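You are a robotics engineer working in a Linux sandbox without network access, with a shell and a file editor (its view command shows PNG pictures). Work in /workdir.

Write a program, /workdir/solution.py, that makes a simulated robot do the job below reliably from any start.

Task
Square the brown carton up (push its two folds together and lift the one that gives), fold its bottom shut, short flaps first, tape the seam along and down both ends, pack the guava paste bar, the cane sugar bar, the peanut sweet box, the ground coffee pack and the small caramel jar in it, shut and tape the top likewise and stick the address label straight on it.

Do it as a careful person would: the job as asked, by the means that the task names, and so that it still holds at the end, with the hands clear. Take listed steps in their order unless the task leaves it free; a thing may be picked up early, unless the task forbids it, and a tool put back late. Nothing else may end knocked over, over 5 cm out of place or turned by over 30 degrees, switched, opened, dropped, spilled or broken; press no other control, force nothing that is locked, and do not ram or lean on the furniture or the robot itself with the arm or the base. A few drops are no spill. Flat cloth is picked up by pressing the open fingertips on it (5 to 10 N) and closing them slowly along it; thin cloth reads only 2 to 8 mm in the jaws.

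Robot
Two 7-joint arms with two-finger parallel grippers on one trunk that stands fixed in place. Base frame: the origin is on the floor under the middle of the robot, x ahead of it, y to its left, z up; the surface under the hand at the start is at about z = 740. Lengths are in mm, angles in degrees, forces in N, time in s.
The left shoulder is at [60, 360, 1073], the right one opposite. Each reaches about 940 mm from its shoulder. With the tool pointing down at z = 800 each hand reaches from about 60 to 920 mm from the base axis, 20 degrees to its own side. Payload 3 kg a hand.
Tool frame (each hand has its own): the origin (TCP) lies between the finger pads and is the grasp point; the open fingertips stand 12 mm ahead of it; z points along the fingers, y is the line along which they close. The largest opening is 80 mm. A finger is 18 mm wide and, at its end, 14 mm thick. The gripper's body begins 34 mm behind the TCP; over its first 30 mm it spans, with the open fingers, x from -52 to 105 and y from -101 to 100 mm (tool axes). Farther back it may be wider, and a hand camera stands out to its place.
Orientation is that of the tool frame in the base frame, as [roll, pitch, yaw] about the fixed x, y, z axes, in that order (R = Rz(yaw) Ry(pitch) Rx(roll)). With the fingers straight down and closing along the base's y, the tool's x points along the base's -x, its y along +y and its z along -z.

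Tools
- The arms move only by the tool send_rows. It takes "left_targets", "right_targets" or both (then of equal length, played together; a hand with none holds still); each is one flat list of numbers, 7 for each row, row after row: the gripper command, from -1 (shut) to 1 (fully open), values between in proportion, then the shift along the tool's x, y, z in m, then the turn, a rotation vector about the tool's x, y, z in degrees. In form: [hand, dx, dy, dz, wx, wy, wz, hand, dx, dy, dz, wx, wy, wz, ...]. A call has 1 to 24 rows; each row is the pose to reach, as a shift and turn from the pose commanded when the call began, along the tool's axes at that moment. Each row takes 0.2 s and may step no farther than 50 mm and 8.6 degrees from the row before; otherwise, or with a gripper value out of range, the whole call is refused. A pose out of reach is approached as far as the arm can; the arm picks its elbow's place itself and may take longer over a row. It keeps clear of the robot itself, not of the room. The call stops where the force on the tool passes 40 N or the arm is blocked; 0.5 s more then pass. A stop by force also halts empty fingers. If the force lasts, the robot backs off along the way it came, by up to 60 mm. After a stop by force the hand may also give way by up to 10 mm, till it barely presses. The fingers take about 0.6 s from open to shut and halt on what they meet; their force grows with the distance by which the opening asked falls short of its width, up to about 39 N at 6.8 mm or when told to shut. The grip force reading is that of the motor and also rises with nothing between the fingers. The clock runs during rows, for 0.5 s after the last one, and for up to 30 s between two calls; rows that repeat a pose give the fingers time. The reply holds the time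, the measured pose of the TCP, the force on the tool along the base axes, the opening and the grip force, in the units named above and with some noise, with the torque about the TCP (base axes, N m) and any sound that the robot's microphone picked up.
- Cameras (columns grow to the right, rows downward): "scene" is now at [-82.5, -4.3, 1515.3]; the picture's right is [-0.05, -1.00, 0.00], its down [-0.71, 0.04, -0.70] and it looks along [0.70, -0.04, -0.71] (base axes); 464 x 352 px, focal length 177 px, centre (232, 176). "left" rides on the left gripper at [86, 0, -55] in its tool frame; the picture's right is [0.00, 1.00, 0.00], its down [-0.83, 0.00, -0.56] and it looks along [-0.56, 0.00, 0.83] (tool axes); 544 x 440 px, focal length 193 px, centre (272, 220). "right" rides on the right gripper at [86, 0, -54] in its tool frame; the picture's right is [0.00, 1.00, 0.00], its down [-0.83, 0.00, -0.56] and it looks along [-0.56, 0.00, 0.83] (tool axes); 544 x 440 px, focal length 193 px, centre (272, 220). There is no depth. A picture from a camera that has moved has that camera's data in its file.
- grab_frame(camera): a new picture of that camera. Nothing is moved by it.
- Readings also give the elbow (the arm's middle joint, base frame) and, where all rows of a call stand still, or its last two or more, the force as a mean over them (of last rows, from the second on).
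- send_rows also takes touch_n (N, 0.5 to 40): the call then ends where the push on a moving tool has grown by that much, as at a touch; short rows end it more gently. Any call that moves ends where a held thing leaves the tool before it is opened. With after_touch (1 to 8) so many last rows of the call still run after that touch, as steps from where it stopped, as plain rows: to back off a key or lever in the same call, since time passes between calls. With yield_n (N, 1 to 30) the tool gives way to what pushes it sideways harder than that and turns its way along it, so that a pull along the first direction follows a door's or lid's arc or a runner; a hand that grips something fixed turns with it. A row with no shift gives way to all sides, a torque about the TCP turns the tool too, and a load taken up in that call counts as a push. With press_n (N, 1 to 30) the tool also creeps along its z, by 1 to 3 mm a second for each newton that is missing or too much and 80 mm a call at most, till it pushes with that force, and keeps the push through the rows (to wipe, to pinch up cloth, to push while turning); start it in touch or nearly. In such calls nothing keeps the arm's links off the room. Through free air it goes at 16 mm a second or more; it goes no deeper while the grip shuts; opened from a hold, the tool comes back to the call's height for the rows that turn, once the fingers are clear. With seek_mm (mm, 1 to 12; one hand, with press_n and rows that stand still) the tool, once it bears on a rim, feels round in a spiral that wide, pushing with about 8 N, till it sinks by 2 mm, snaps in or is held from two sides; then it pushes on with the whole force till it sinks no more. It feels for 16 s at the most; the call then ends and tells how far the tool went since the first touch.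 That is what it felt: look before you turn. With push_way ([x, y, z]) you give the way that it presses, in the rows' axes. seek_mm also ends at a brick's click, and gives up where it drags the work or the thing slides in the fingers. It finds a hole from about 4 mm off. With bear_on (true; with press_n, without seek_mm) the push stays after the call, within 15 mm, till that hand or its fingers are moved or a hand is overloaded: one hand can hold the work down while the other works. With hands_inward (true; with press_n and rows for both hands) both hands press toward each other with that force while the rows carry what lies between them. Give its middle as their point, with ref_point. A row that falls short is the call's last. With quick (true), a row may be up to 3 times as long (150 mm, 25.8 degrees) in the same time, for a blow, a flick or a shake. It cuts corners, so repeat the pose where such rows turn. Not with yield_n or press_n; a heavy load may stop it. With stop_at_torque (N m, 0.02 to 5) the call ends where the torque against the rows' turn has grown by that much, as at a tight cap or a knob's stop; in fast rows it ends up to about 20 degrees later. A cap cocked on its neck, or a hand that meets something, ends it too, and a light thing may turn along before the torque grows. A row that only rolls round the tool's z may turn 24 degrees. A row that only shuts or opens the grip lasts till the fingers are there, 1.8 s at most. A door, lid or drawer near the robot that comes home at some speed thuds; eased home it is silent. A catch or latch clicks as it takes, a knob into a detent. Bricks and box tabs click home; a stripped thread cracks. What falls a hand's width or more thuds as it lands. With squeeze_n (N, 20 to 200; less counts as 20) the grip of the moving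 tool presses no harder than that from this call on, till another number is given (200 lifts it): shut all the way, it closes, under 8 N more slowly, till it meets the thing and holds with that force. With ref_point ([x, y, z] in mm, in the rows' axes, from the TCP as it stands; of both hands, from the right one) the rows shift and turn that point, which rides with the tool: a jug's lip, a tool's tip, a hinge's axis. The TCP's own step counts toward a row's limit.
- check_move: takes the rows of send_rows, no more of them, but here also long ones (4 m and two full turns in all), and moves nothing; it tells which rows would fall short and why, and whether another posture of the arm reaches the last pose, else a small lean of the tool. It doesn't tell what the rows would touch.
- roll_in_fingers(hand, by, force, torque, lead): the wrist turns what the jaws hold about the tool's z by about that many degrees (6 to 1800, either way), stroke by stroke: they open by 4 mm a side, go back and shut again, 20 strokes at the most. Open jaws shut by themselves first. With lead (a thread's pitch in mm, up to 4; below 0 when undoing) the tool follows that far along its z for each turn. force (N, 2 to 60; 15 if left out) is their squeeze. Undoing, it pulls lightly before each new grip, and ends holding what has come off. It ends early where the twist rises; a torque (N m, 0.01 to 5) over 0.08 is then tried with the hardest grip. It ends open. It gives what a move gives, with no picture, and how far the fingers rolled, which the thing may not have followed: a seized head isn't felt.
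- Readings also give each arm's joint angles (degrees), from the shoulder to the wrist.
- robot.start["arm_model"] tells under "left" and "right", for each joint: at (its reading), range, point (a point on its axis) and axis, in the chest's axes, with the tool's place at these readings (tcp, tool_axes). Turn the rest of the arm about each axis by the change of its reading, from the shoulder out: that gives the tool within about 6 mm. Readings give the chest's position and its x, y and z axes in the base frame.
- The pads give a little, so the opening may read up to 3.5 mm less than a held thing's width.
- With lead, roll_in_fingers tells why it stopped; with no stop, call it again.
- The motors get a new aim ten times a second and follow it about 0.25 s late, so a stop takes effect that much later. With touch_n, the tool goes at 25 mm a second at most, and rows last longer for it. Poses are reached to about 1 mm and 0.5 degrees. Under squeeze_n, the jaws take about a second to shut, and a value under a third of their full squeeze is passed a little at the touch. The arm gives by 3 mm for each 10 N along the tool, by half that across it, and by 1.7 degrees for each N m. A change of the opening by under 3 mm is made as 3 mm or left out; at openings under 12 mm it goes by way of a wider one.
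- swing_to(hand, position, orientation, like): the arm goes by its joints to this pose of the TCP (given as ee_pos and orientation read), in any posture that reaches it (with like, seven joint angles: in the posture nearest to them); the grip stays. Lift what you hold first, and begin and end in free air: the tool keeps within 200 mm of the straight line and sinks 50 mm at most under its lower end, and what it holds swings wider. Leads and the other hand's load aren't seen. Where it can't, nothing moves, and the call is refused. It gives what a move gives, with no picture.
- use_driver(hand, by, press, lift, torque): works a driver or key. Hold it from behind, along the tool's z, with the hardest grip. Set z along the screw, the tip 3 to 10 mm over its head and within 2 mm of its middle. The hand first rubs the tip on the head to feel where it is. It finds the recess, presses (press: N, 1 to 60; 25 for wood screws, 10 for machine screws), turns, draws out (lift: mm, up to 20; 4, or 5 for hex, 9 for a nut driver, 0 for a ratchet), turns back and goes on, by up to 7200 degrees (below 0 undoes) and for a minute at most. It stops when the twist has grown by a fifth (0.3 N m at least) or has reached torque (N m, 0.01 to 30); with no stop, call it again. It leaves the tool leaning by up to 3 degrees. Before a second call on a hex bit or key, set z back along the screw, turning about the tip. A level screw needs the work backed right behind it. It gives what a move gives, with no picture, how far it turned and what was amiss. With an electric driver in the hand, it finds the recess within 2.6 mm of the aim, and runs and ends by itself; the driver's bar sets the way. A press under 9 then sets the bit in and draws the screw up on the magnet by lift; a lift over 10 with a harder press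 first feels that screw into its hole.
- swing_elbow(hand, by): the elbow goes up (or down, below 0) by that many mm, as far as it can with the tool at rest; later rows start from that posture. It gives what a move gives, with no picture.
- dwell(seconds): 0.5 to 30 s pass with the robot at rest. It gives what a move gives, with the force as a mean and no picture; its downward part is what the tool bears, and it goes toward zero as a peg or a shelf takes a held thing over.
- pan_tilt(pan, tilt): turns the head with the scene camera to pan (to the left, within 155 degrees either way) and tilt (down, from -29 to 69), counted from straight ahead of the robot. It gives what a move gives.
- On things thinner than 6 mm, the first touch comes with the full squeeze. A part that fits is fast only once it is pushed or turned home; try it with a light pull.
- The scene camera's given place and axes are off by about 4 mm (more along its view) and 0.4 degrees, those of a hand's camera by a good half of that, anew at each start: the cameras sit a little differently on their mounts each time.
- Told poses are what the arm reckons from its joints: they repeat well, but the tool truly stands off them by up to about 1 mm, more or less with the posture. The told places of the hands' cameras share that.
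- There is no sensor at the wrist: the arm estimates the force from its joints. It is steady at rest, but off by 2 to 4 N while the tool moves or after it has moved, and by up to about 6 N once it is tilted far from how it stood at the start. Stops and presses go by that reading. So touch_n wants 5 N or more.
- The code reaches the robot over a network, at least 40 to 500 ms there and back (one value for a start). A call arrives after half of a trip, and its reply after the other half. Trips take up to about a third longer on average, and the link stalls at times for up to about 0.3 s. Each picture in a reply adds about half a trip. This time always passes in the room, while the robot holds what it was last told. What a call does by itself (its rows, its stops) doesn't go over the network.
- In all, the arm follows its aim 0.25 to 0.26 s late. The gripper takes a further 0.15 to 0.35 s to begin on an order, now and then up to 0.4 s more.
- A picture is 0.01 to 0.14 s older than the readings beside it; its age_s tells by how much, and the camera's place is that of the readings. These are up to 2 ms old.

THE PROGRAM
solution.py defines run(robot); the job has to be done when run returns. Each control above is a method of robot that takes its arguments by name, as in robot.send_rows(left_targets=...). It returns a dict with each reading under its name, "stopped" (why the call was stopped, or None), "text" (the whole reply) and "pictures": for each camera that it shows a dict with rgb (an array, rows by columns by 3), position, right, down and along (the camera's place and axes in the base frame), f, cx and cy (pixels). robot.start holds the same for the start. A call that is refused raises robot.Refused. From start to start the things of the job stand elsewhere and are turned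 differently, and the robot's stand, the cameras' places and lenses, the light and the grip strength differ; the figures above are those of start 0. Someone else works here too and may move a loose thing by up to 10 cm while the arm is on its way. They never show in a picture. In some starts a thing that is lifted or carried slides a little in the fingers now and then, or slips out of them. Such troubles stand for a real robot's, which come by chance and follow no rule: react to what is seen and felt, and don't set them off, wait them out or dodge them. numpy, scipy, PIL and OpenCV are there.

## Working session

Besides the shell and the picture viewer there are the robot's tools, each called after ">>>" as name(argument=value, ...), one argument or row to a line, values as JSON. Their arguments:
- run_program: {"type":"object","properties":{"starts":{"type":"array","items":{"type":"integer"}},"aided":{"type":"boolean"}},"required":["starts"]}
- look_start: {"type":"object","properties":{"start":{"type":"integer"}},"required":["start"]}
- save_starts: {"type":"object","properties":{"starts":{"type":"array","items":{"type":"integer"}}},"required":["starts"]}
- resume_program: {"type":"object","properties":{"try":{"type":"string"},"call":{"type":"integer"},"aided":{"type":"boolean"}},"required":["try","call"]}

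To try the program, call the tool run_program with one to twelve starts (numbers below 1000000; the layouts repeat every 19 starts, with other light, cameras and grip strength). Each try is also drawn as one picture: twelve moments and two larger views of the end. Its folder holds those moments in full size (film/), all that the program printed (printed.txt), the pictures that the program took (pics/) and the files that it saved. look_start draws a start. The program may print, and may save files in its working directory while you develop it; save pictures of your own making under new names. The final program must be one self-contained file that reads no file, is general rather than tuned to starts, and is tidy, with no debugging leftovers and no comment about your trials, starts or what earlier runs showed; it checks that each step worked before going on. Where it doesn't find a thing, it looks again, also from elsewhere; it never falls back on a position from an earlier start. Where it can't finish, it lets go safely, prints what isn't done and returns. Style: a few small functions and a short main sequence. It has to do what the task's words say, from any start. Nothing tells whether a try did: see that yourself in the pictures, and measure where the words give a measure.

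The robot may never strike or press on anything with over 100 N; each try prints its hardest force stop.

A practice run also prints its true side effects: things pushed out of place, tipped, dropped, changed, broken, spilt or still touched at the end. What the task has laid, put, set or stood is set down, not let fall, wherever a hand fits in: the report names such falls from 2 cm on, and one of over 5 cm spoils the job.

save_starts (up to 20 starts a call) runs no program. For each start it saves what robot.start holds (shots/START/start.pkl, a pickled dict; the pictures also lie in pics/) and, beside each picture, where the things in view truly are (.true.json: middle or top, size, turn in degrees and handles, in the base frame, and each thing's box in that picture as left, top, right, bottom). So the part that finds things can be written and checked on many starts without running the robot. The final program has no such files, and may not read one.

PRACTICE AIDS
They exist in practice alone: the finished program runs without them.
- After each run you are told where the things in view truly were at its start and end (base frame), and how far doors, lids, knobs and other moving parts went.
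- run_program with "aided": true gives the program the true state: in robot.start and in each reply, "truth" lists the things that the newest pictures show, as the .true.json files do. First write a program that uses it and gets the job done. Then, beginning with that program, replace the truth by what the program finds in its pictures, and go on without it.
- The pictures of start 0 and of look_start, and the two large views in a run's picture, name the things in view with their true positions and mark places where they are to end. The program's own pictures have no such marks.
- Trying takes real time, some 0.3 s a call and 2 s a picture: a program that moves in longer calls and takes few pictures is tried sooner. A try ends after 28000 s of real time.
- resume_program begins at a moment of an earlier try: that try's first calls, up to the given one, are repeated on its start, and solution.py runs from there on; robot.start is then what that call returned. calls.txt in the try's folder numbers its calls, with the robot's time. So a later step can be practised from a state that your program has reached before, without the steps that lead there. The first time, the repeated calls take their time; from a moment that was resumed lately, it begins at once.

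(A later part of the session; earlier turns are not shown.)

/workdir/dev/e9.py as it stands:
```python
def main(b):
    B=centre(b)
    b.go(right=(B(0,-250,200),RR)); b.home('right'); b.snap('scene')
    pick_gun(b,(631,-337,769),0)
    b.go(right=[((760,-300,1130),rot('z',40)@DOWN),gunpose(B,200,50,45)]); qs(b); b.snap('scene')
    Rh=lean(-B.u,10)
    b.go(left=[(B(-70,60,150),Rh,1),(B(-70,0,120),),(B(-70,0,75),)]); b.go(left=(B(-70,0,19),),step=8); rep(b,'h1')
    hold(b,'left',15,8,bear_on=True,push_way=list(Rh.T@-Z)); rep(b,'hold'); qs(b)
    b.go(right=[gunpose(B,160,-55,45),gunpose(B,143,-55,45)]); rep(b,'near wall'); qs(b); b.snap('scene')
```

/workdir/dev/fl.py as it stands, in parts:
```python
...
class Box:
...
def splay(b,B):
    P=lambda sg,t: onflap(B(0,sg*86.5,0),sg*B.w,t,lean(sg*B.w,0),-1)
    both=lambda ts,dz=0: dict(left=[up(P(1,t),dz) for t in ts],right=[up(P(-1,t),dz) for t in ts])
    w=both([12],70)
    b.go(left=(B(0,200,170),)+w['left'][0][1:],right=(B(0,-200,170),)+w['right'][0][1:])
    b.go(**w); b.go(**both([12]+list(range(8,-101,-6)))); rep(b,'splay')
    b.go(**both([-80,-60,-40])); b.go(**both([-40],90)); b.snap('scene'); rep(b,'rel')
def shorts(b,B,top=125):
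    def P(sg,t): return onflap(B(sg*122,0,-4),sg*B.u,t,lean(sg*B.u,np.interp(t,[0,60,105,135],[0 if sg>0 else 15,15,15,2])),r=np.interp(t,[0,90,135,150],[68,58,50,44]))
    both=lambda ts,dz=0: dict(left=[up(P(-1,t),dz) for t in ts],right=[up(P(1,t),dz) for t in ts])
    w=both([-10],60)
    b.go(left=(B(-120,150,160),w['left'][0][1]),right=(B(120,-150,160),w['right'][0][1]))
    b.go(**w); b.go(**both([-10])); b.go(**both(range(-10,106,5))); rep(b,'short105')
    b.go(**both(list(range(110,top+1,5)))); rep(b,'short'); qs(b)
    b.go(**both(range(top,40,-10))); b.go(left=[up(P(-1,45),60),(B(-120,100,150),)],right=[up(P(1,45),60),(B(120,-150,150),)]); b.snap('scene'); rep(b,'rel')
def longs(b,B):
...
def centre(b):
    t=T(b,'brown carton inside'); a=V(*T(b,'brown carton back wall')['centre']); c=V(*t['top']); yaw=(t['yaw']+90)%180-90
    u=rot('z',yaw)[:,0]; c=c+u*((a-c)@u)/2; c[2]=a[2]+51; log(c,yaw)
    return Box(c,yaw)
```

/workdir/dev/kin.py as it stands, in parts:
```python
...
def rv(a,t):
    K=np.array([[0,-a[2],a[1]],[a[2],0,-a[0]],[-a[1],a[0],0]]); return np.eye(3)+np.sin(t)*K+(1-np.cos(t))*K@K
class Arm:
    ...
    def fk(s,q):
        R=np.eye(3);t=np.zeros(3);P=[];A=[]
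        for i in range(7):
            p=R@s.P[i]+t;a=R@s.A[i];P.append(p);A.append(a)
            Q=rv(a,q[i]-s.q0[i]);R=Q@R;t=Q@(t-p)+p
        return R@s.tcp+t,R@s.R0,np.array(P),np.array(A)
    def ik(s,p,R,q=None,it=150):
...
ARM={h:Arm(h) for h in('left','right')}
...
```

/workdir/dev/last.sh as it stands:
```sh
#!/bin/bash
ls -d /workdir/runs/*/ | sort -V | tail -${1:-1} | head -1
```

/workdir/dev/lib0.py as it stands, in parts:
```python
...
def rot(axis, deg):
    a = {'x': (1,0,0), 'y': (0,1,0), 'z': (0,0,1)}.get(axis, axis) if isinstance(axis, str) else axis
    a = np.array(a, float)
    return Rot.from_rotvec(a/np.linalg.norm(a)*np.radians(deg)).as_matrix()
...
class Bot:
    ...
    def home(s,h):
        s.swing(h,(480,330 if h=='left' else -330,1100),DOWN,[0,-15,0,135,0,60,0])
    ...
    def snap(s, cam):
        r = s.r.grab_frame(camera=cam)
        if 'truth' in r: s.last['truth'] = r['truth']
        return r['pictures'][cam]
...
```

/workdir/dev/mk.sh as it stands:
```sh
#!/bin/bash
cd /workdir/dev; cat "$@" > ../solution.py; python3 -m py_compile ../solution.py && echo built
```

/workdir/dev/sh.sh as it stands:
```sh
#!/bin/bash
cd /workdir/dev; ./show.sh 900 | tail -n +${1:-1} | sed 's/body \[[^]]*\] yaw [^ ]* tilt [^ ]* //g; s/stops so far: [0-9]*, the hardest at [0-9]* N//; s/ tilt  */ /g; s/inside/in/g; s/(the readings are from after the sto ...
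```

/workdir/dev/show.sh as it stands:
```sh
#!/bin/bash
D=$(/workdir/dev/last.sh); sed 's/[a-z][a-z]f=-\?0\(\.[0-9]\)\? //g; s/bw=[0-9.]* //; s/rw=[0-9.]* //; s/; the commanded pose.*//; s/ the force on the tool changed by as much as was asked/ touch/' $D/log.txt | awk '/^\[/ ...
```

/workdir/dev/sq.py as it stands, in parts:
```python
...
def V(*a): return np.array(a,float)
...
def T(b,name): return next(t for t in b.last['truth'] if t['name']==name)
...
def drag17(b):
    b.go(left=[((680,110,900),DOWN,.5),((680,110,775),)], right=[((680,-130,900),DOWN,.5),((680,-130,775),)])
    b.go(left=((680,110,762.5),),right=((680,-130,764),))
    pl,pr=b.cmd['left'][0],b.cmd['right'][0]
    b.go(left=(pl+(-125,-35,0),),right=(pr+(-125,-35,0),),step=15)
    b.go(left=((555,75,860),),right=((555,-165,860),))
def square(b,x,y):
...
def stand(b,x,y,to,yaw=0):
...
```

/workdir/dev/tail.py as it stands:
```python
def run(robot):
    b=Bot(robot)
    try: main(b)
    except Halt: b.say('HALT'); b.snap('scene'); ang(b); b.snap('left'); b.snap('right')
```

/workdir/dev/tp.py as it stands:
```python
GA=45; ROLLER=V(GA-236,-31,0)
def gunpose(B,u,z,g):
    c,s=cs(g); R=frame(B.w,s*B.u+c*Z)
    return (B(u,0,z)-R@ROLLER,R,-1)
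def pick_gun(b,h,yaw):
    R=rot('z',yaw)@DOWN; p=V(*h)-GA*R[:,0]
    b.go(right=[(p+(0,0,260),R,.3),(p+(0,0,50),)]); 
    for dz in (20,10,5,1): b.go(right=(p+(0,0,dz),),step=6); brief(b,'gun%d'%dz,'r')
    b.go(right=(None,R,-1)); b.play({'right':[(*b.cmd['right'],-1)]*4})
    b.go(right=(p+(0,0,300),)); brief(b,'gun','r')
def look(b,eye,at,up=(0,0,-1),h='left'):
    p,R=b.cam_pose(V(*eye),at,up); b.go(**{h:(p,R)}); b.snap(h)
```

>>> resume_program(
  try="runs/032_start17",
  call=65,
  aided=true,
)

```text
start 17: the program crashed; ended at 155 s after 0 calls; force stops 0; side effects: none; picture: runs/034_start17/film.png
truly, at the start (base frame, mm): guava paste bar middle [888.0, 256.0, 756.0], turned 135.0 degrees; brown carton inside top [665.0, 75.0, 828.0], turned -90.0 degrees; cane sugar bar middle [648.0, 271.0, 754.0], turned -12.0 degrees; peanut sweet box middle [821.0, 438.0, 757.0], turned -116.0 degrees; ground coffee pack middle [712.0, 410.0, 759.0], turned -14.0 degrees; small caramel jar middle [658.0, 490.0, 770.0], turned -168.0 degrees; address label middle [695.0, -485.0, 815.0], turned -90.0 degrees; brown carton back wall middle [710.0, -95.0, 752.0], turned to 178.0 degrees (shut 90.0, open 0.0); brown carton back bottom flap middle [616.0, -95.0, 752.0], turned to 0.0 degrees (shut 90.0, open 0.0); brown carton back top flap middle [804.0, -95.0, 752.0], turned to 0.0 degrees (shut 90.0, open 0.0); brown carton left bottom flap middle [620.0, 110.0, 749.0], turned to 0.0 degrees (shut 90.0, open 0.0); red tape gun middle [724.0, -316.0, 769.0], turned 2.0 degrees; brown carton front bottom flap middle [616.0, 75.0, 742.0], turned to 0.0 degrees (shut 90.0, open 0.0); brown carton left wall middle [710.0, 110.0, 749.0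], turned to 2.0 degrees (shut 90.0, open 0.0); brown carton front top flap middle [804.0, 75.0, 742.0], turned to 0.0 degrees (shut 90.0, open 0.0)
truly, at the end (base frame, mm): brown carton middle [696.0, 37.0, 876.0], turned 147.0 degrees; guava paste bar middle [888.0, 256.0, 756.0], turned 135.0 degrees; cane sugar bar middle [648.0, 271.0, 754.0], turned -12.0 degrees; peanut sweet box middle [821.0, 438.0, 757.0], turned -116.0 degrees; ground coffee pack middle [712.0, 410.0, 759.0], turned -14.0 degrees; small caramel jar middle [658.0, 490.0, 770.0], turned -168.0 degrees; address label middle [695.0, -485.0, 815.0], turned -90.0 degrees; brown carton front bottom flap middle [681.0, 13.0, 959.0], turned to 41.5 degrees (shut 90.0, open 0.0); brown carton back bottom flap middle [615.0, -77.0, 955.0], turned to 50.0 degrees (shut 90.0, open 0.0); brown carton back wall middle [597.0, -105.0, 876.0], turned to 92.1 degrees (shut 90.0, open 0.0); brown carton right bottom flap middle [580.0, 8.0, 924.0], turned to 88.8 degrees (shut 90.0, open 0.0); brown carton left bottom flap middle [713.0, -76.0, 924.0], turned to 88.6 degrees (shut 90.0, open 0.0); brown carton right wall middle [544.0, 33.0, 876.0], turned to 87.9 degrees (shut 90.0, open 0.0); brown carton back top flap middle [597.0, -105.0, 783.0], turned to 0.8 degrees (shut 90.0, open 0.0); brown carton front top flap middle [696.0, 36.0, 783.0], turned to 1.2 degrees (shut 90.0, open 0.0); brown carton right top flap middle [545.0, 33.0, 787.0], turned to -0.0 degrees (shut 90.0, open 0.0)
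truly, parts that move: brown carton back wall turns from 90 (shut) to 0 (open) degrees: 178 at the start, 92.1 to 178 on the way, 92.1 at the end; brown carton back bottom flap turns from 90 (shut) to 0 (open) degrees: 0 at the start, 0 to 50 on the way, 50 at the end; brown carton back top flap turns from 90 (shut) to 0 (open) degrees: 0 at the start, 0 to 0.8 on the way, 0.8 at the end; brown carton left bottom flap turns from 90 (shut) to 0 (open) degrees: 0 at the start, 0 to 88.6 on the way, 88.6 at the end; brown carton front bottom flap turns from 90 (shut) to 0 (open) degrees: 0 at the start, 0 to 41.5 on the way, 41.5 at the end; brown carton left wall turns from 90 (shut) to 0 (open) degrees: 2 at the start, 2 to 2 on the way, 2 at the end; brown carton front top flap turns from 90 (shut) to 0 (open) degrees: 0 at the start, 0 to 1.2 on the way, 1.2 at the end; brown carton right bottom flap turns from 90 (shut) to 0 (open) degrees: 88.8 at the start, 88.8 to 88.8 on the way, 88.8 at the end
Traceback (most recent call last):
  File "solution.py", line 233, in run
    try: main(b)
         ~~~~^^^
  File "solution.py", line 223, in main
    B=centre(b)
  File "solution.py", line 207, in centre
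    t=T(b,'brown carton inside'); a=V(*T(b,'brown carton back wall')['centre']); c=V(*t['top']); yaw=(t['yaw']+90)%180-90
  File "solution.py", line 112, in T
    def T(b,name): return next(t for t in b.last['truth'] if t['name']==name)
                          ~~~~^^^^^^^^^^^^^^^^^^^^^^^^^^^^^^^^^^^^^^^^^^^^^^^
StopIteration
```

```bash
cd /workdir/dev; ./sh.sh 1 250; tail -1 $(./last.sh)/calls.txt
```

```text
65 154.9 s grab_frame
```

```bash
cd /workdir/dev; sed -i "s/    B=centre(b)/    B=Box((646.5,-34.4,927),-33)/" e9.py; ./mk.sh lib0.py sq.py fl.py tp.py e9.py tail.py
```

```text
built
```

>>> resume_program(
  try="runs/032_start17",
  call=65,
  aided=true,
)

```text
start 17: the program ran to its end; ended at 183 s after 16 calls; force stops 0; side effects: yard tape gun is still touched; picture: runs/035_start17/film.png
truly, at the start (base frame, mm): guava paste bar middle [888.0, 256.0, 756.0], turned 135.0 degrees; brown carton inside top [665.0, 75.0, 828.0], turned -90.0 degrees; cane sugar bar middle [648.0, 271.0, 754.0], turned -12.0 degrees; peanut sweet box middle [821.0, 438.0, 757.0], turned -116.0 degrees; ground coffee pack middle [712.0, 410.0, 759.0], turned -14.0 degrees; small caramel jar middle [658.0, 490.0, 770.0], turned -168.0 degrees; address label middle [695.0, -485.0, 815.0], turned -90.0 degrees; brown carton back wall middle [710.0, -95.0, 752.0], turned to 178.0 degrees (shut 90.0, open 0.0); brown carton back bottom flap middle [616.0, -95.0, 752.0], turned to 0.0 degrees (shut 90.0, open 0.0); brown carton back top flap middle [804.0, -95.0, 752.0], turned to 0.0 degrees (shut 90.0, open 0.0); brown carton left bottom flap middle [620.0, 110.0, 749.0], turned to 0.0 degrees (shut 90.0, open 0.0); red tape gun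 middle [724.0, -316.0, 769.0], turned 2.0 degrees; brown carton front bottom flap middle [616.0, 75.0, 742.0], turned to 0.0 degrees (shut 90.0, open 0.0); brown carton left wall middle [710.0, 110.0, 749.0], turned to 2.0 degrees (shut 90.0, open 0.0); brown carton front top flap middle [804.0, 75.0, 742.0], turned to 0.0 degrees (shut 90.0, open 0.0)
truly, at the end (base frame, mm): brown carton middle [696.0, 37.0, 876.0], turned 147.0 degrees; guava paste bar middle [888.0, 256.0, 756.0], turned 135.0 degrees; cane sugar bar middle [648.0, 271.0, 754.0], turned -12.0 degrees; peanut sweet box middle [821.0, 438.0, 757.0], turned -116.0 degrees; ground coffee pack middle [712.0, 410.0, 759.0], turned -14.0 degrees; small caramel jar middle [658.0, 490.0, 770.0], turned -168.0 degrees; address label middle [695.0, -485.0, 815.0], turned -90.0 degrees; red tape gun middle [941.0, -202.0, 1053.0], turned 122.0 degrees; brown carton front bottom flap middle [681.0, 13.0, 959.0], turned to 41.5 degrees (shut 90.0, open 0.0); brown carton left bottom flap middle [713.0, -76.0, 924.0], turned to 88.6 degrees (shut 90.0, open 0.0); brown carton right bottom flap middle [580.0, 8.0, 924.0], turned to 88.8 degrees (shut 90.0, open 0.0); brown carton back bottom flap middle [615.0, -77.0, 955.0], turned to 50.0 degrees (shut 90.0, open 0.0); brown carton right wall middle [544.0, 33.0, 876.0], turned to 87.9 degrees (shut 90.0, open 0.0); brown carton left wall middle [749.0, -101.0, 876.0], turned to 87.9 degrees (shut 90.0, open 0.0); brown carton front top flap middle [696.0, 36.0, 783.0], turned to 1.2 degrees (shut 90.0, open 0.0); brown carton back wall middle [597.0, -105.0, 876.0], turned to 92.1 degrees (shut 90.0, open 0.0)
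truly, parts that move: brown carton back wall turns from 90 (shut) to 0 (open) degrees: 178 at the start, 92.1 to 178 on the way, 92.1 at the end; brown carton back bottom flap turns from 90 (shut) to 0 (open) degrees: 0 at the start, 0 to 50 on the way, 50 at the end; brown carton back top flap turns from 90 (shut) to 0 (open) degrees: 0 at the start, 0 to 0.8 on the way, 0.8 at the end; brown carton left bottom flap turns from 90 (shut) to 0 (open) degrees: 0 at the start, 0 to 88.6 on the way, 88.6 at the end; brown carton front bottom flap turns from 90 (shut) to 0 (open) degrees: 0 at the start, 0 to 41.5 on the way, 41.5 at the end; brown carton left wall turns from 90 (shut) to 0 (open) degrees: 2 at the start, 2 to 87.9 on the way, 87.9 at the end; brown carton front top flap turns from 90 (shut) to 0 (open) degrees: 0 at the start, 0 to 1.2 on the way, 1.2 at the end; brown carton right bottom flap turns from 90 (shut) to 0 (open) degrees: 88.8 at the start, 88.8 to 88.8 on the way, 88.8 at the end
```

```bash
cd /workdir/dev; ./sh.sh 1 250; tail -1 $(./last.sh)/calls.txt
```

```text
[gun20] t=165.8 r:[ 675.8 -337.4 789. ] F[-0.8 1. -0.6] w50.2
[gun10] t=166.9 r:[ 675.7 -337.5 780.4] F[-1.3 0.6 5.1] w50.2
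[gun5] t=167.9 r:[ 676.3 -337.9 779.1] F[-3.9 2.2 11.4] w50.2
[gun1] t=168.8 r:[ 676.9 -338.3 777.7] F[-5.1 0.4 16. ] w50.2
[gun] t=174.5 r:[ 675.6 -336.5 1068.3] F[ 1.2 0.5 -4.1] w21.9
!! ['right hand OOR: row 4 (row 4: joint 2, 7 at its end (1 is at the shoulder); short by 3.0 mm and 3.0 degrees)'] {'right': array([ 943.8, -230.3, 1094.8])}
[HALT] t=181.9 stop=None
 l [728.2, 92.5, 1077.0] [-179.8, 31.7, 57.2] F [0.9, 0.2, 1.1] T [0.19, -0.19, -0.04] w 50.0 0.1 q [-22, 66, 79, 59, -32, 92, -86] err [0.1 0.3 0. ]
 r [943.8, -230.3, 1094.8] [-90.0, -44.3, -34.9] F [0.6, 0.1, -3.7] T [-0.38, -0.26, 0.18] w 21.9 23.6 q [-29, 99, 105, 56, -28, 31, -210] err [-2.1 -1.5 4.7]
 ['right hand OOR: row 4 (row 4: joint 2, 7 at its end (1 is at the shoulder); short by 3.0 mm and 3.0 degrees)'] | bbf=50 fbf=41.5 ftf=1.2 lbf=88.6 rbf=88.8 body [696.0, 37.0, 876.0] yaw 147.0 90
81 182.9 s grab_frame
```

```bash
cd /workdir/dev
cat > ps.py <<'E'
from kin import *
for f in ('sq.py','fl.py','tp.py'): exec(open(f).read())
def track(h,path,q):
    A=ARM[h]; q=np.radians(q); out=[]; lo,hi=A.rng.T
    for p,R in path:
        for k in range(60):
            x,Q,P,Ax=A.fk(q); e=np.r_[(p-x)/300,Rot.from_matrix(R@Q.T).as_rotvec()]
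            n=np.linalg.norm(e)
            if n<2e-3 and k>1: break
            J=np.vstack([np.cross(Ax,x-P).T/300,Ax.T]); Ji=J.T@np.linalg.inv(J@J.T+1e-4*np.eye(6))
            g=np.clip(np.maximum(0,.5-(q-lo))-np.maximum(0,.5-(hi-q)),-.3,.3)*.3
            q=np.clip(q+Ji@(e*min(1,.3/n))+((np.eye(7)-Ji@J)@g if k<2 else 0),lo,hi)
        if n>1e-2: return None
        out.append((np.degrees(q),P[3],P[4]))
    return out
def dense(ws,n=5):
    ws=np.array(ws,float); return [a+(b-a)*k/n for a,b in zip(ws,ws[1:]) for k in range(n)]+[ws[-1]]
if __name__=='__main__':
  ws=[(150,-55,45),(136,12,20),(60,14,0),(-60,14,-10),(-122,14,-20),(-136,0,-60),(-136,-55,-70),(-136,-55,-40)]
  rs=np.random.RandomState(0)
  for th in (0,-15,-33,-50,-70,-90):
    for flip in (0,1):
        B=Box((647,-35,927),th); path=[(p,R@rot('z',180*flip)) for p,R,_ in (gunpose(B,*w) for w in dense(ws,4))]
        best=[]
        for t in range(14):
            q0=np.array([rs.uniform(-50,30),rs.uniform(10,80),rs.uniform(-20,100),80,rs.uniform(-130,130),rs.uniform(0,90),rs.uniform(-200,110)])
            q,e,a,P=ARM['right'].ik(*path[0],q0,60)
            if e>1 or a>1: continue
            o=track('right',path,q)
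            if o is None: continue
            Q=np.array([k[0] for k in o]); m=np.minimum(Q-np.degrees(ARM['right'].rng[:,0]),np.degrees(ARM['right'].rng[:,1])-Q).min()
            best.append((m,np.abs(np.diff(Q,axis=0)).max(),Q[0],Q[len(Q)//2],Q[-5],min(k[1][2] for k in o)))
        best.sort(key=lambda k:-k[0])
        print(th,flip,len(best),*(['m%.0f j%.0f'%best[0][:2],*[v.astype(int) for v in best[0][2:5]],int(best[0][5])] if best else []),flush=True)
E
time python3 ps.py
```

```text
0 0 0
0 1 0
-15 0 0
-15 1 0
-33 0 0
-33 1 0
-50 0 0
-50 1 0
-70 0 0
-70 1 0
-90 0 0
-90 1 0
real	0m7.517s
user	0m7.059s
sys	0m0.134s
```

```bash
cd /workdir/dev; cat > /tmp/d.py <<'E'
import sys; sys.path.insert(0,'.')
from ps import *
ws=[(150,-55,45),(136,12,20),(60,14,0),(-60,14,-10),(-122,14,-20),(-136,0,-60),(-136,-55,-70),(-136,-55,-40)]
B=Box((647,-35,927),-33); path=[(p,R) for p,R,_ in (gunpose(B,*w) for w in dense(ws,4))]
q,e,a,P=ARM['right'].ik(*path[0],[-15,57,29,71,93,49,92]); print(q,e,a)
for n in range(1,len(path),2):
    o=track('right',path[:n],q)
    print(n,None if o is None else o[-1][0])
    if o is None: break
E
python3 /tmp/d.py
```

```text
[-14.4  59.6  27.9  66.6  91.5  49.7  94.3] 0.007576192912902905 0.0004907520730024156
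1 [-14.4  59.6  27.9  66.6  91.4  49.7  94.3]
3 [-17.   48.2  30.9  78.   95.2  47.2  80.8]
5 [-18.8  37.9  33.7  87.2  99.4  45.2  68.3]
7 [-20.9  28.2  37.5  99.7 108.6  44.4  52.2]
9 [-21.5  19.1  40.7 110.3 118.2  44.7  37.2]
11 [-20.7  10.   43.9 120.1 128.7  45.7  27.7]
13 [-18.4   1.3  47.2 128.  139.2  46.3  19.7]
15 [-16.2  -3.5  49.4 131.8 145.9  46.1  13.1]
17 [-13.8  -7.8  51.9 134.9 152.8  45.5   6.3]
19 None
```

```bash
cd /workdir/dev; cat > ps.py <<'E'
from kin import *
for f in ('sq.py','fl.py','tp.py'): exec(open(f).read())
def sp1(w,u,v):
    u=u-w*(w@u); v=v-w*(w@v); return np.arctan2(w@np.cross(u,v),u@v)
def sp2(w1,w2,u,v):
    c=w1@w2; a=(c*(w2@u)-w1@v)/(c*c-1); b=(c*(w1@v)-w2@u)/(c*c-1); n=np.cross(w1,w2)
    g=(u@u-a*a-b*b-2*a*b*c)/(n@n)
    if g<0: return []
    return [(sp1(w1,z,v),sp1(w2,u,z)) for z in (a*w1+b*w2+s*np.sqrt(g)*n for s in (1,-1))]
def allik(h,p,R,step=4,margin=3):
    m=ARM[h]; A,P=m.A,m.P; lo,hi=np.degrees(m.rng.T); out=[]; Sh,W=P[1],P[5]
    Rg=R@m.R0.T; tg=p-Rg@m.tcp
    for q7 in np.arange(lo[6]+margin,hi[6]-margin,step):
        Q7=rv(A[6],-(np.radians(q7)-m.q0[6])); G=Rg@Q7; t=Rg@(P[6]-Q7@P[6])+tg
        d=np.linalg.norm(G@W+t-Sh); w=A[3]; u=W-P[3]; v=Sh-P[3]; dd=d*d-(w@(u-v))**2; u=u-w*(w@u); v=v-w*(w@v)
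        c=(u@u+v@v-dd)/2/np.linalg.norm(u)/np.linalg.norm(v)
        if abs(c)>1: continue
        for d4 in (sp1(w,u,v)+s*np.arccos(c) for s in (1,-1)):
            q4=(np.degrees(d4+m.q0[3])+180)%360-180
            if not 28<q4<hi[3]-margin: continue
            R4=rv(w,d4); a=R4.T@(Sh-P[3])+P[3]-W; b=G.T@(Sh-t)-W; b*=np.linalg.norm(a)/np.linalg.norm(b)
            for d5,d6 in sp2(A[4],A[5],b,a):
                M=G@(R4@rv(A[4],d5)@rv(A[5],d6)).T
                for d1,d2 in sp2(A[0],A[1],A[2],M@A[2]):
                    N=(rv(A[0],d1)@rv(A[1],d2)).T@M; d3=sp1(A[2],A[1],N@A[1])
                    q=np.degrees(np.array([d1,d2,d3,d4,d5,d6,0])+m.q0); q[:6]=(q[:6]+180)%360-180; q[6]=q7
                    if (q>lo+margin).all() and (q<hi-margin).all() and abs(q[0])<100: out.append(q)
    return np.array(out)
def dp(h,path,jump=22):
    "path of best least margin"
    lo,hi=np.degrees(ARM[h].rng.T); prev=None; hist=[]
    for i,(p,R) in enumerate(path):
        Q=allik(h,p,R)
        if not len(Q): return 'none at %d'%i
        m=np.minimum(Q-lo,hi-Q).min(1)
        if prev is None: sc=m; bp=None; cost=0*m
        else:
            D=np.abs(Q[:,None]-prev[None]).max(2); S_=np.where(D<jump,np.minimum(sc[None],m[:,None]),-99)
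            bp=(S_-.01*(cost[None]+D**2/10)).argmax(1); k=np.arange(len(Q)); sc=S_[k,bp]; cost=cost[bp]+D[k,bp]**2/10
            if sc.max()<0: return 'break at %d'%i
        prev=Q; hist.append((Q,bp))
    j=(sc-.01*cost).argmax(); best=sc[j]; o=[]
    for Q,bp in hist[::-1]:
        o.append(Q[j]); j=bp[j] if bp is not None else 0
    return best,np.array(o[::-1])
def dense(ws,n=5):
    ws=np.array(ws,float); return [a+(b-a)*k/n for a,b in zip(ws,ws[1:]) for k in range(n)]+[ws[-1]]
E
cat > /tmp/d.py <<'E'
import sys; sys.path.insert(0,'.')
from ps import *
ws=[(150,-55,45),(136,12,20),(60,14,0),(-60,14,-10),(-122,14,-20),(-133,8,-40),(-136,0,-60),(-136,-55,-70),(-136,-55,-55),(-136,-55,-40)]
for th in (0,-15,-33,-50,-70,-90):
  for flip in (0,1):
    B=Box((647,-35,927),th); path=[(p,R@rot('z',180*flip)) for p,R,_ in (gunpose(B,*w) for w in dense(ws,4))]
    r=dp('right',path)
    print(th,flip,*([r] if isinstance(r,str) else ['m%.0f'%r[0],*[r[1][i].astype(int) for i in (0,12,28)]]),flush=True)
E
time python3 /tmp/d.py
```

```text
0 0 none at 0
0 1 none at 0
-15 0 none at 0
-15 1 none at 0
-33 0 none at 19
-33 1 none at 19
-50 0 none at 11
-50 1 none at 11
-70 0 none at 5
-70 1 none at 5
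-90 0 none at 0
-90 1 none at 0
real	0m7.507s
user	0m7.461s
sys	0m0.107s
```

```bash
cd /workdir/dev; cat > /tmp/d.py <<'E'
import sys; sys.path.insert(0,'.')
from ps import *
B=Box((647,-35,927),-33)
for w in ((150,-55,45),(60,14,0),(-122,14,-20),(-133,8,-40),(-136,-55,-70)):
    p,R,_=gunpose(B,*w); Q=allik('right',p,R,step=25,margin=0); print(w,p)
    for q in Q: print('   ',q.astype(int),np.round(np.linalg.norm(ARM['right'].fk(np.radians(q))[0]-p),1))
print(ARM['right'].P, np.round(ARM['right'].A*100))
E
time python3 /tmp/d.py
```

```text
(150, -55, 45) [ 904.5 -202.2  985.1]
    [ 37  76 -64  71 160  84 116] 0.1
    [-36  90  82  71  19  23 116] 0.1
(60, 14, 0) [ 723.3  -84.6 1132. ]
    [ -46   79   80  105  -78  -12 -184] 0.1
    [ -44   77   77   98 -100  -14 -159] 0.1
    [ -43   78   80   91 -125  -14 -134] 0.1
    [ -42   80   84   86 -151  -14 -109] 0.1
    [-42  83  96  86 156 -14 -59] 0.1
    [-42  84 101  90 130 -14 -34] 0.1
    [-43  85 104  97 105 -14  -9] 0.1
    [-48  68  94 104  96   1  16] 0.1
    [-46  83 103 104  83 -11  16] 0.1
    [  3  15  12 111 121  51  41] 0.0
    [-47  84 102 111  58 -12  41] 0.1
    [-98 -47  99 116 147  80  66] 0.1
    [ 81  47 -80 116 147  80  66] 0.1
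    [-48  83  98 116  33 -12  66] 0.1
    [-49  82  93 118   7 -12  91] 0.1
    [-48  81  88 117 -18 -12 116] 0.1
(-122, 14, -20) [ 514.3   51.2 1131.1]
    [-55  32  98 130 158  30 -34] 0.1
    [-74  10 114 133 153  38  -9] 0.1
    [-36 -17  72 136 153  50  16] 0.1
    [-47 -47  81 138 158  61  41] 0.1
(-133, 8, -40) [ 452.4   91.4 1101.2]
(-136, -55, -70) [391.3 131.  966.5]
    [ -31   74   76  139  163   52 -134] 0.1
    [ -31  -97  103  138 -162   48   16] 0.1
[[  60.  -360.  1072.9]
 [  60.  -360.  1072.9]
 [  86.2 -347.6 1387.6]
 [ 157.  -306.  1380. ]
 [ 459.  -127.4 1203.5]
 [ 459.  -127.4 1203.5]
 [ 534.6  -82.4 1096.5]] [[   0.    0.  100.]
 [ -43.   90.    0.]
 [   8.    4.  100.]
 [ -51.   86.    1.]
 [  67.   40.  -63.]
 [ -51.   86.   -0.]
 [   0.   -0. -100.]]
real	0m0.733s
user	0m0.779s
sys	0m0.087s
```

```bash
cd /workdir/dev
cat > /tmp/d.py <<'E'
import sys; sys.path.insert(0,'.')
from ps import *
for t in (0,20,35):
 for th in (-10,-20,-27,-35):
  o=[]
  for g0 in (30,15,0):
    ws=[(145,-55,g0),(136,12,g0),(60,14,0),(-60,14,-10),(-122,14,-20),(-133,8,-40),(-136,0,-60),(-136,-55,-65),(-136,-55,-52),(-136,-55,-40)]
    B=Box((647,-35,927),th); path=[(p,R@rot('y',-t)) for p,R,_ in (gunpose(B,*w) for w in dense(ws,3))]
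    r=dp('right',path,30)
    if r=='none at 0': continue
    print(t,th,g0,*([r] if isinstance(r,str) else ['m%.0f'%r[0],*[r[1][i].astype(int) for i in (0,9,21)]]),flush=True); break
print(path[6][1])
E
time python3 /tmp/d.py
```

```text
0 -10 15 m24 [-8 64 35 54 67 60 82] [-57  57  96 125  74  19  34] [-56  72  85 149 130  21 -98]
0 -20 30 m14 [-21  74  60  57  45  44  98] [-57  40  93 124 108  25  14] [-39  29  81 151 148  54 -78]
0 -27 30 none at 17
0 -35 30 none at 14
20 -10 15 none at 20
20 -20 15 break at 15
20 -27 30 break at 18
20 -35 30 break at 19
35 -10 0 break at 16
35 -20 15 break at 15
35 -27 15 break at 15
35 -35 30 break at 3
[[ 0.3  0.8  0.5]
 [ 0.5 -0.6  0.7]
 [ 0.8  0.  -0.6]]
real	0m16.415s
user	0m15.914s
sys	0m0.128s
```

```bash
cd /workdir/dev
cat > /tmp/d.py <<'E'
import sys; sys.path.insert(0,'.')
from ps import *
B=Box((647,-35,927),-17)
for p,R,_ in (gunpose(B,145,-55,25),gunpose(B,170,-55,25),((760,-330,1120),gunpose(B,145,-55,25)[1],0)):
    print(p,allik('right',V(*p),R,step=6).astype(int))
E
python3 /tmp/d.py
cat > e7.py <<'E'
def main(b):
    drag17(b)
    square(b,586,-45)
    c=T(b,'brown carton back wall')['centre']
    stand(b,c[0],c[1],(640,-25),-19)
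    b.home('right'); b.home('left'); b.snap('scene')
    splay(b,centre(b)); shorts(b,centre(b)); longs(b,centre(b))
E
./mk.sh lib0.py sq.py fl.py e7.py tail.py
```

```text
[ 889.7 -109.2 1032. ] [[  3  60   4  54  96  67  88]
 [ -4  61  21  54  83  61  88]
 [ 26  66 -41  56 133  83  94]
 [-19  73  58  56  46  47  94]
 [ 34  75 -61  58 151  89 100]
 [-23  80  72  58  28  42 100]
 [-25  87  81  59  13  40 106]
 [-25  93  89  59   0  39 112]]
[ 913.6 -116.5 1032. ] [[ 19  75 -41  38 134  79 100]
 [-11  78  53  38  45  54 100]
 [ 26  83 -68  40 160  84 106]
 [-15  86  75  40  19  49 106]
 [-16  93  90  41   0  48 112]]
(760, -330, 1120) [[  3  29 -22  95  99  95  82]
 [-37  31  29  95  80  77  82]
 [ 31  45 -62  97 122 114  88]
 [-61  47  65  97  57  59  88]
 [ 37  57 -74  98 136 122  94]
 [-67  58  75  98  43  51  94]
 [ 40  65 -81  99 147 127 100]
 [-69  67  82  99  32  47 100]
 [ 41  73 -85 100 158 130 106]
 [-70  74  86 100  21  44 106]
 [-70  80  89 100  11  42 112]]
built
```

>>> run_program(
  starts=[17],
  aided=true,
)

```text
start 17: the program ran to its end; ended at 104 s after 47 calls; force stops 0; side effects: none; picture: runs/036_start17/film.png
truly, at the start (base frame, mm): guava paste bar middle [888.0, 256.0, 756.0], turned 135.0 degrees; brown carton inside top [665.0, 75.0, 828.0], turned -90.0 degrees; cane sugar bar middle [648.0, 271.0, 754.0], turned -12.0 degrees; peanut sweet box middle [821.0, 438.0, 757.0], turned -116.0 degrees; ground coffee pack middle [712.0, 410.0, 759.0], turned -14.0 degrees; small caramel jar middle [658.0, 490.0, 770.0], turned -168.0 degrees; address label middle [695.0, -485.0, 815.0], turned -90.0 degrees; brown carton back wall middle [710.0, -95.0, 752.0], turned to 178.0 degrees (shut 90.0,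 open 0.0); brown carton back bottom flap middle [616.0, -95.0, 752.0], turned to 0.0 degrees (shut 90.0, open 0.0); brown carton back top flap middle [804.0, -95.0, 752.0], turned to 0.0 degrees (shut 90.0, open 0.0); brown carton left bottom flap middle [620.0, 110.0, 749.0], turned to 0.0 degrees (shut 90.0, open 0.0); red tape gun middle [724.0, -316.0, 769.0], turned 2.0 degrees; brown carton front bottom flap middle [616.0, 75.0, 742.0], turned to 0.0 degrees (shut 90.0, open 0.0); brown carton left wall middle [710.0, 110.0, 749.0], turned to 2.0 degrees (shut 90.0, open 0.0); brown carton front top flap middle [804.0, 75.0, 742.0], turned to 0.0 degrees (shut 90.0, open 0.0)
truly, at the end (base frame, mm): brown carton middle [703.0, 37.0, 876.0], turned 161.0 degrees; guava paste bar middle [888.0, 256.0, 756.0], turned 135.0 degrees; brown carton inside top [675.0, -45.0, 921.0], turned 161.0 degrees; cane sugar bar middle [648.0, 271.0, 754.0], turned -12.0 degrees; peanut sweet box middle [821.0, 438.0, 757.0], turned -116.0 degrees; ground coffee pack middle [712.0, 410.0, 759.0], turned -14.0 degrees; small caramel jar middle [658.0, 490.0, 770.0], turned -168.0 degrees; address label middle [695.0, -485.0, 815.0], turned -90.0 degrees; brown carton right bottom flap middle [552.0, -2.0, 966.0], turned to 0.1 degrees (shut 90.0, open 0.0); brown carton left bottom flap middle [782.0, -83.0, 966.0], turned to 0.0 degrees (shut 90.0, open 0.0); brown carton right wall middle [552.0, -3.0, 876.0], turned to 84.7 degrees (shut 90.0, open 0.0); brown carton left wall middle [782.0, -83.0, 876.0], turned to 84.7 degrees (shut 90.0, open 0.0); brown carton back bottom flap middle [621.0, -152.0, 956.0], turned to -48.8 degrees (shut 90.0, open 0.0); brown carton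 front bottom flap middle [714.0, 67.0, 956.0], turned to -48.4 degrees (shut 90.0, open 0.0); brown carton back wall middle [632.0, -122.0, 876.0], turned to 95.3 degrees (shut 90.0, open 0.0); brown carton right top flap middle [552.0, -2.0, 787.0], turned to -0.0 degrees (shut 90.0, open 0.0)
truly, parts that move: brown carton back wall turns from 90 (shut) to 0 (open) degrees: 178 at the start, 45.1 to 178 on the way, 95.3 at the end; brown carton back bottom flap turns from 90 (shut) to 0 (open) degrees: 0 at the start, -97.3 to 1.8 on the way, -48.8 at the end; brown carton back top flap turns from 90 (shut) to 0 (open) degrees: 0 at the start, -0.2 to 0.1 on the way, -0.1 at the end; brown carton left bottom flap turns from 90 (shut) to 0 (open) degrees: 0 at the start, 0 to 0 on the way, 0 at the end; brown carton front bottom flap turns from 90 (shut) to 0 (open) degrees: 0 at the start, -96.7 to 0.1 on the way, -48.4 at the end; brown carton left wall turns from 90 (shut) to 0 (open) degrees: 2 at the start, 2 to 134.9 on the way, 84.7 at the end; brown carton front top flap turns from 90 (shut) to 0 (open) degrees: 0 at the start, 0 to 0.8 on the way, 0.8 at the end; brown carton left top flap turns from 90 (shut) to 0 (open) degrees: 0 at the start, 0 to 0 on the way, 0 at the end
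```

```bash
cd /workdir/dev; ./sh.sh 18 220; tail -1 $(./last.sh)/calls.txt
```

```text
[667.6 -42.5 927. ] -19.0
!! ['right hand OOR: row 5 (row 5: the arm is stretched; short by 17.0 mm and 0.0 degrees)'] {'left': array([ 527.4, 5.7, 1060.1]), 'right': array([ 796.3, -104.5, 1062.8])}
[HALT] t=102.3 stop=None
 l [527.4, 5.7, 1060.1] [-179.9, 15.2, 160.7] F [-0.3, 1.3, 0.3] T [0.01, -0.27, 0.1] w 50.0 0.0 q [-46, 11, 86, 123, -23, 44, 34] err [0. 0. 0.]
 r [796.3, -104.5, 1062.8] [179.9, 0.0, -19.3] F [0.6, 1.9, -0.4] T [0.05, 0.1, -0.01] w 50.2 0.0 q [17, 61, 10, 24, -9, 95, -140] err [0. 0. 0.]
 ['right hand OOR: row 5 (row 5: the arm is stretched; short by 17.0 mm and 0.0 degrees)'] | bbf=-48.8 fbf=-48.4 lw=84.7 in [675.0, -45.0, 921.0] yaw 161.0 
47 103.3 s grab_frame
```

```bash
cd /workdir/dev; sed -i 's/(640,-25),-19/(618,-15),-17/' e7.py; sed -i 's/\[0 if sg>0 else 15,15,15,2\]/[-8 if sg>0 else 15,12,15,2]/' fl.py; ./mk.sh lib0.py sq.py fl.py e7.py tail.py; grep -n "" ../runs/036_start17/log.txt | sed -n 20,36p | cut -c1-200
```

```text
built
20:       bbf=0 btf=0 bw=109.3 fbf=0.1 lbf=0 ltf=0 lw=70.7 rbf=0.1 body [585.0, -23.0, 742.0] yaw -90.0 tilt 0 inside [541.0, -23.0, 828.0] yaw -90.0 tilt 
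21:[at flap] t=56.9 r:[463.2 -80.2 914.8] F[ 0.3 -0.4 -1.5] w40.0
22:[pinch] t=59.9 r:[463.8 -78.  915.1] F[ 0.7 -0.2 -1. ] w3.2
23:       bbf=1.7 btf=0 bw=107.6 fbf=0.1 lbf=0 ltf=0 lw=72.4 rbf=0.1 body [579.0, -27.0, 747.0] yaw -90.0 tilt 2 inside [537.0, -27.0, 835.0] yaw -90.0 tilt 
24:[lift] t=62.1 r:[ 463.5  -77.8 1085.1] F[ 0.6 -0.6 -2.6] w3.2
25:       bbf=1.8 btf=0 bw=104.1 fbf=0.1 ftf=0.2 lbf=0 ltf=0 lw=75.9 rbf=0.1 body [578.0, -37.0, 913.0] yaw -90.0 tilt 2
26:[hang] t=69.5 r:[ 611.9 -106.8 1084.2] F[-0.5  2.3 -2.5] w3.2
27:       bbf=-2.7 btf=0 bw=104.3 fbf=0.1 lbf=0 lw=75.7 rbf=0.1 rw=75.7 body [704.0, 36.0, 954.0] yaw 161.0 tilt 87 inside [677.0, -44.0, 1003.0] yaw 161.0 tilt 
28:[down] t=72.4 r:[ 612.1 -106.4 1002.2] F[-0.1  1.2  1.7] w3.2
29:       bbf=-1.3 btf=0 bw=104.4 fbf=0.1 lbf=0 lw=75.6 rbf=0.1 rw=75.6 body [706.0, 38.0, 877.0] yaw 161.0 tilt 89 inside [678.0, -43.0, 923.0] yaw 161.0 tilt 
30:       bbf=-0.9 btf=0.1 bw=103.9 fbf=0.1 lbf=0 lw=76.1 rbf=0.1 rw=76.1 body [706.0, 38.0, 876.0] yaw 161.0 tilt 90 inside [677.0, -44.0, 921.0] yaw 161.0 tilt 
31:[657.3 -37.2 927. ] -19.0
32:[splay] 93.8 l:F[ 1 -1  7] [707 106 934] r:F[0 4 6] [ 608 -180  934]
33:       bbf=-97.3 btf=-0.2 bw=95.3 fbf=-96.7 ftf=0.8 lbf=0 rbf=0.1 rw=84.7 body [703.0, 37.0, 876.0] yaw 161.0 tilt 90 inside [675.0, -45.0, 921.0] yaw 161.0 tilt 
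34:[rel] 96.5 l:F[0 1 0] [ 698   78 1085] r:F[ 0  2 -2] [ 618 -152 1085]
35:       bbf=-48.8 btf=-0.1 bw=95.3 fbf=-48.4 lbf=0 lw=84.7 rbf=0.1 rw=84.7 body [703.0, 37.0, 876.0] yaw 161.0 tilt 90 inside [675.0, -45.0, 921.0] yaw 161.0 tilt 
36:[667.6 -42.5 927. ] -19.0
```

>>> run_program(
  starts=[17],
  aided=true,
)

```text
start 17: the program ran to its end; ended at 151 s after 65 calls; force stops 0; side effects: none; picture: runs/037_start17/film.png
truly, at the start (base frame, mm): guava paste bar middle [888.0, 256.0, 756.0], turned 135.0 degrees; brown carton inside top [665.0, 75.0, 828.0], turned -90.0 degrees; cane sugar bar middle [648.0, 271.0, 754.0], turned -12.0 degrees; peanut sweet box middle [821.0, 438.0, 757.0], turned -116.0 degrees; ground coffee pack middle [712.0, 410.0, 759.0], turned -14.0 degrees; small caramel jar middle [658.0, 490.0, 770.0], turned -168.0 degrees; address label middle [695.0, -485.0, 815.0], turned -90.0 degrees; brown carton back wall middle [710.0, -95.0, 752.0], turned to 178.0 degrees (shut 90.0, open 0.0); brown carton back bottom flap middle [616.0, -95.0, 752.0], turned to 0.0 degrees (shut 90.0, open 0.0); brown carton back top flap middle [804.0, -95.0, 752.0], turned to 0.0 degrees (shut 90.0, open 0.0); brown carton left bottom flap middle [620.0, 110.0, 749.0], turned to 0.0 degrees (shut 90.0, open 0.0); red tape gun middle [724.0, -316.0, 769.0], turned 2.0 degrees; brown carton front bottom flap middle [616.0, 75.0, 742.0], turned to 0.0 degrees (shut 90.0, open 0.0); brown carton left wall middle [710.0, 110.0, 749.0], turned to 2.0 degrees (shut 90.0, open 0.0); brown carton front top flap middle [804.0, 75.0, 742.0], turned to 0.0 degrees (shut 90.0, open 0.0)
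truly, at the end (base frame, mm): guava paste bar middle [888.0, 256.0, 756.0], turned 135.0 degrees; brown carton inside top [627.0, -26.0, 921.0], turned 164.0 degrees; cane sugar bar middle [648.0, 271.0, 754.0], turned -12.0 degrees; peanut sweet box middle [821.0, 438.0, 757.0], turned -116.0 degrees; ground coffee pack middle [712.0, 410.0, 759.0], turned -14.0 degrees; small caramel jar middle [658.0, 490.0, 770.0], turned -168.0 degrees; address label middle [695.0, -485.0, 815.0], turned -90.0 degrees; brown carton front bottom flap middle [643.0, 30.0, 959.0], turned to 42.3 degrees (shut 90.0, open 0.0); brown carton back bottom flap middle [606.0, -76.0, 955.0], turned to 49.9 degrees (shut 90.0, open 0.0); brown carton back wall middle [597.0, -107.0, 876.0], turned to 92.1 degrees (shut 90.0, open 0.0); brown carton left bottom flap middle [700.0, -45.0, 924.0], turned to 88.7 degrees (shut 90.0, open 0.0); brown carton right bottom flap middle [548.0, -5.0, 924.0], turned to 88.8 degrees (shut 90.0, open 0.0); brown carton left wall middle [741.0, -58.0, 876.0], turned to 87.9 degrees (shut 90.0, open 0.0); brown carton right wall middle [507.0, 8.0, 876.0], turned to 87.9 degrees (shut 90.0, open 0.0); brown carton front top flap middle [650.0, 57.0, 783.0], turned to 1.1 degrees (shut 90.0, open 0.0); brown carton back top flap middle [597.0, -107.0, 783.0], turned to 0.6 degrees (shut 90.0, open 0.0)
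truly, parts that move: brown carton back wall turns from 90 (shut) to 0 (open) degrees: 178 at the start, 45 to 178 on the way, 92.1 at the end; brown carton back bottom flap turns from 90 (shut) to 0 (open) degrees: 0 at the start, -97.5 to 90.2 on the way, 49.9 at the end; brown carton back top flap turns from 90 (shut) to 0 (open) degrees: 0 at the start, 0 to 0.7 on the way, 0.6 at the end; brown carton left bottom flap turns from 90 (shut) to 0 (open) degrees: 0 at the start, 0 to 123.9 on the way, 88.7 at the end; brown carton front bottom flap turns from 90 (shut) to 0 (open) degrees: 0 at the start, -96.3 to 89.4 on the way, 42.3 at the end; brown carton left wall turns from 90 (shut) to 0 (open) degrees: 2 at the start, 2 to 135 on the way, 87.9 at the end; brown carton front top flap turns from 90 (shut) to 0 (open) degrees: 0 at the start, 0 to 2.2 on the way, 1.1 at the end; brown carton left top flap turns from 90 (shut) to 0 (open) degrees: 0 at the start, 0 to 0 on the way, 0 at the end
```

```bash
cd /workdir/dev; ./sh.sh 18 220; tail -1 $(./last.sh)/calls.txt
```

```text
[625.2 -25.6 927. ] -17.0
[short105] 110.2 l:F[3 1 6] [560 -6 928] r:F[-1 3 6] [691 -44 928] | bbf=-48.9 fbf=-48.1 lbf=103.5 lw=88.3 rbf=102.3 in [627.0, -27.0, 921.0] yaw 164.0 
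[short] 112.8 l:F[4 0 4] [553 -4 913] r:F[-3 2 4] [696 -47 912] | fbf=-48.1 lbf=123.9 lw=88.6 rbf=122 in [626.0, -27.0, 921.0] yaw 164.0 
[q] [-102 -27 138 117 25 39 3] [ -11 56 54 79 -40 72 -118]
[rel] 117.7 l:F[1 1 0] [ 539 104 1077] r:F[1 3 0] [ 696 -204 1077] | bbf=-48.9 fbf=-48.1 lbf=64.6 lw=87.9 rbf=63.4 in [627.0, -28.0, 921.0] yaw 164.0 
[624.5 -27.3 927. ] -16.0
[hold] 125.4 l:F[1 1 5] [636 11 935] r:F[0 1 1] [ 572 -209 947] | bbf=-48.9 fbf=-48 lbf=92.1 lw=87.7 rbf=92.1 in [627.0, -28.0, 921.0] yaw 164.0 
[r0] 128.7 l:F[1 3 4] [636 12 935] r:F[ 0 -2 0] [ 598 -126 1005] | bbf=-2.9 fbf=-48 lbf=92.6 lw=87.7 rbf=92.6 in [627.0, -26.0, 922.0] yaw 164.0 
[r24] 130.4 l:F[1 2 3] [636 11 934] r:F[-1 -2 3] [604 -99 995] | bbf=22.6 fbf=-48 ftf=1.9 lbf=92.1 lw=87.7 rbf=92.1 in [627.0, -26.0, 921.0] yaw 164.0 
[r48] 132.0 l:F[0 3 4] [636 11 935] r:F[-1 0 5] [609 -80 975] | bbf=46.7 fbf=-48 ftf=1.8 lbf=92 lw=87.7 rbf=92.1 in [627.0, -26.0, 921.0] yaw 164.0 
[r72] 133.6 l:F[0 1 3] [636 11 935] r:F[0 2 7] [612 -72 959] | bbf=69.4 fbf=-48 ftf=1.8 lbf=92 lw=87.7 rbf=92.1 in [627.0, -26.0, 921.0] yaw 164.0 
[r90] 135.1 l:F[0 3 4] [636 12 935] r:F[ 0 -2 7] [613 -68 944] | bbf=90.2 fbf=-48 ftf=2.2 lbf=92 lw=87.7 rbf=92.1 in [627.0, -25.0, 921.0] yaw 164.0 
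[q] [-112 -39 135 96 31 59 -93] [-43 43 68 129 0 8 -64]
[left off] 138.3 l:F[1 1 0] [677 155 947] r:F[ 0 -1 7] [613 -68 944] | bbf=90 fbf=-48 lbf=89.7 lw=87.7 rbf=89.7 in [628.0, -25.0, 921.0] yaw 164.0 
[l0] 141.7 l:F[3 4 0] [ 652 71 1004] r:F[-1 -2 7] [612 -68 944] | bbf=90 fbf=3.1 lbf=89.7 lw=87.7 rbf=89.7 in [627.0, -25.0, 921.0] yaw 164.0 
[l54] 144.2 l:F[1 3 7] [639 23 972] r:F[ 1 -1 6] [613 -68 944] | bbf=90 fbf=55.2 lbf=89.7 lw=87.7 rbf=89.7 in [627.0, -25.0, 921.0] yaw 164.0 
[l90] 146.8 l:F[2 3 7] [637 14 944] r:F[ 0 -2 7] [613 -68 944] | bbf=90 fbf=89.4 lbf=89.7 lw=87.7 rbf=89.7 in [627.0, -25.0, 921.0] yaw 164.0 
[q] [-124 -38 138 99 75 75 -125] [-43 43 68 129 0 8 -64]
[rel] 150.6 l:F[1 0 0] [ 666 117 1077] r:F[-1 2 -1] [ 583 -171 1076] | bbf=49.9 fbf=42.3 ftf=1.1 lbf=88.7 lw=87.9 rbf=88.8 in [627.0, -26.0, 921.0] yaw 164.0 
65 150.9 s grab_frame
```

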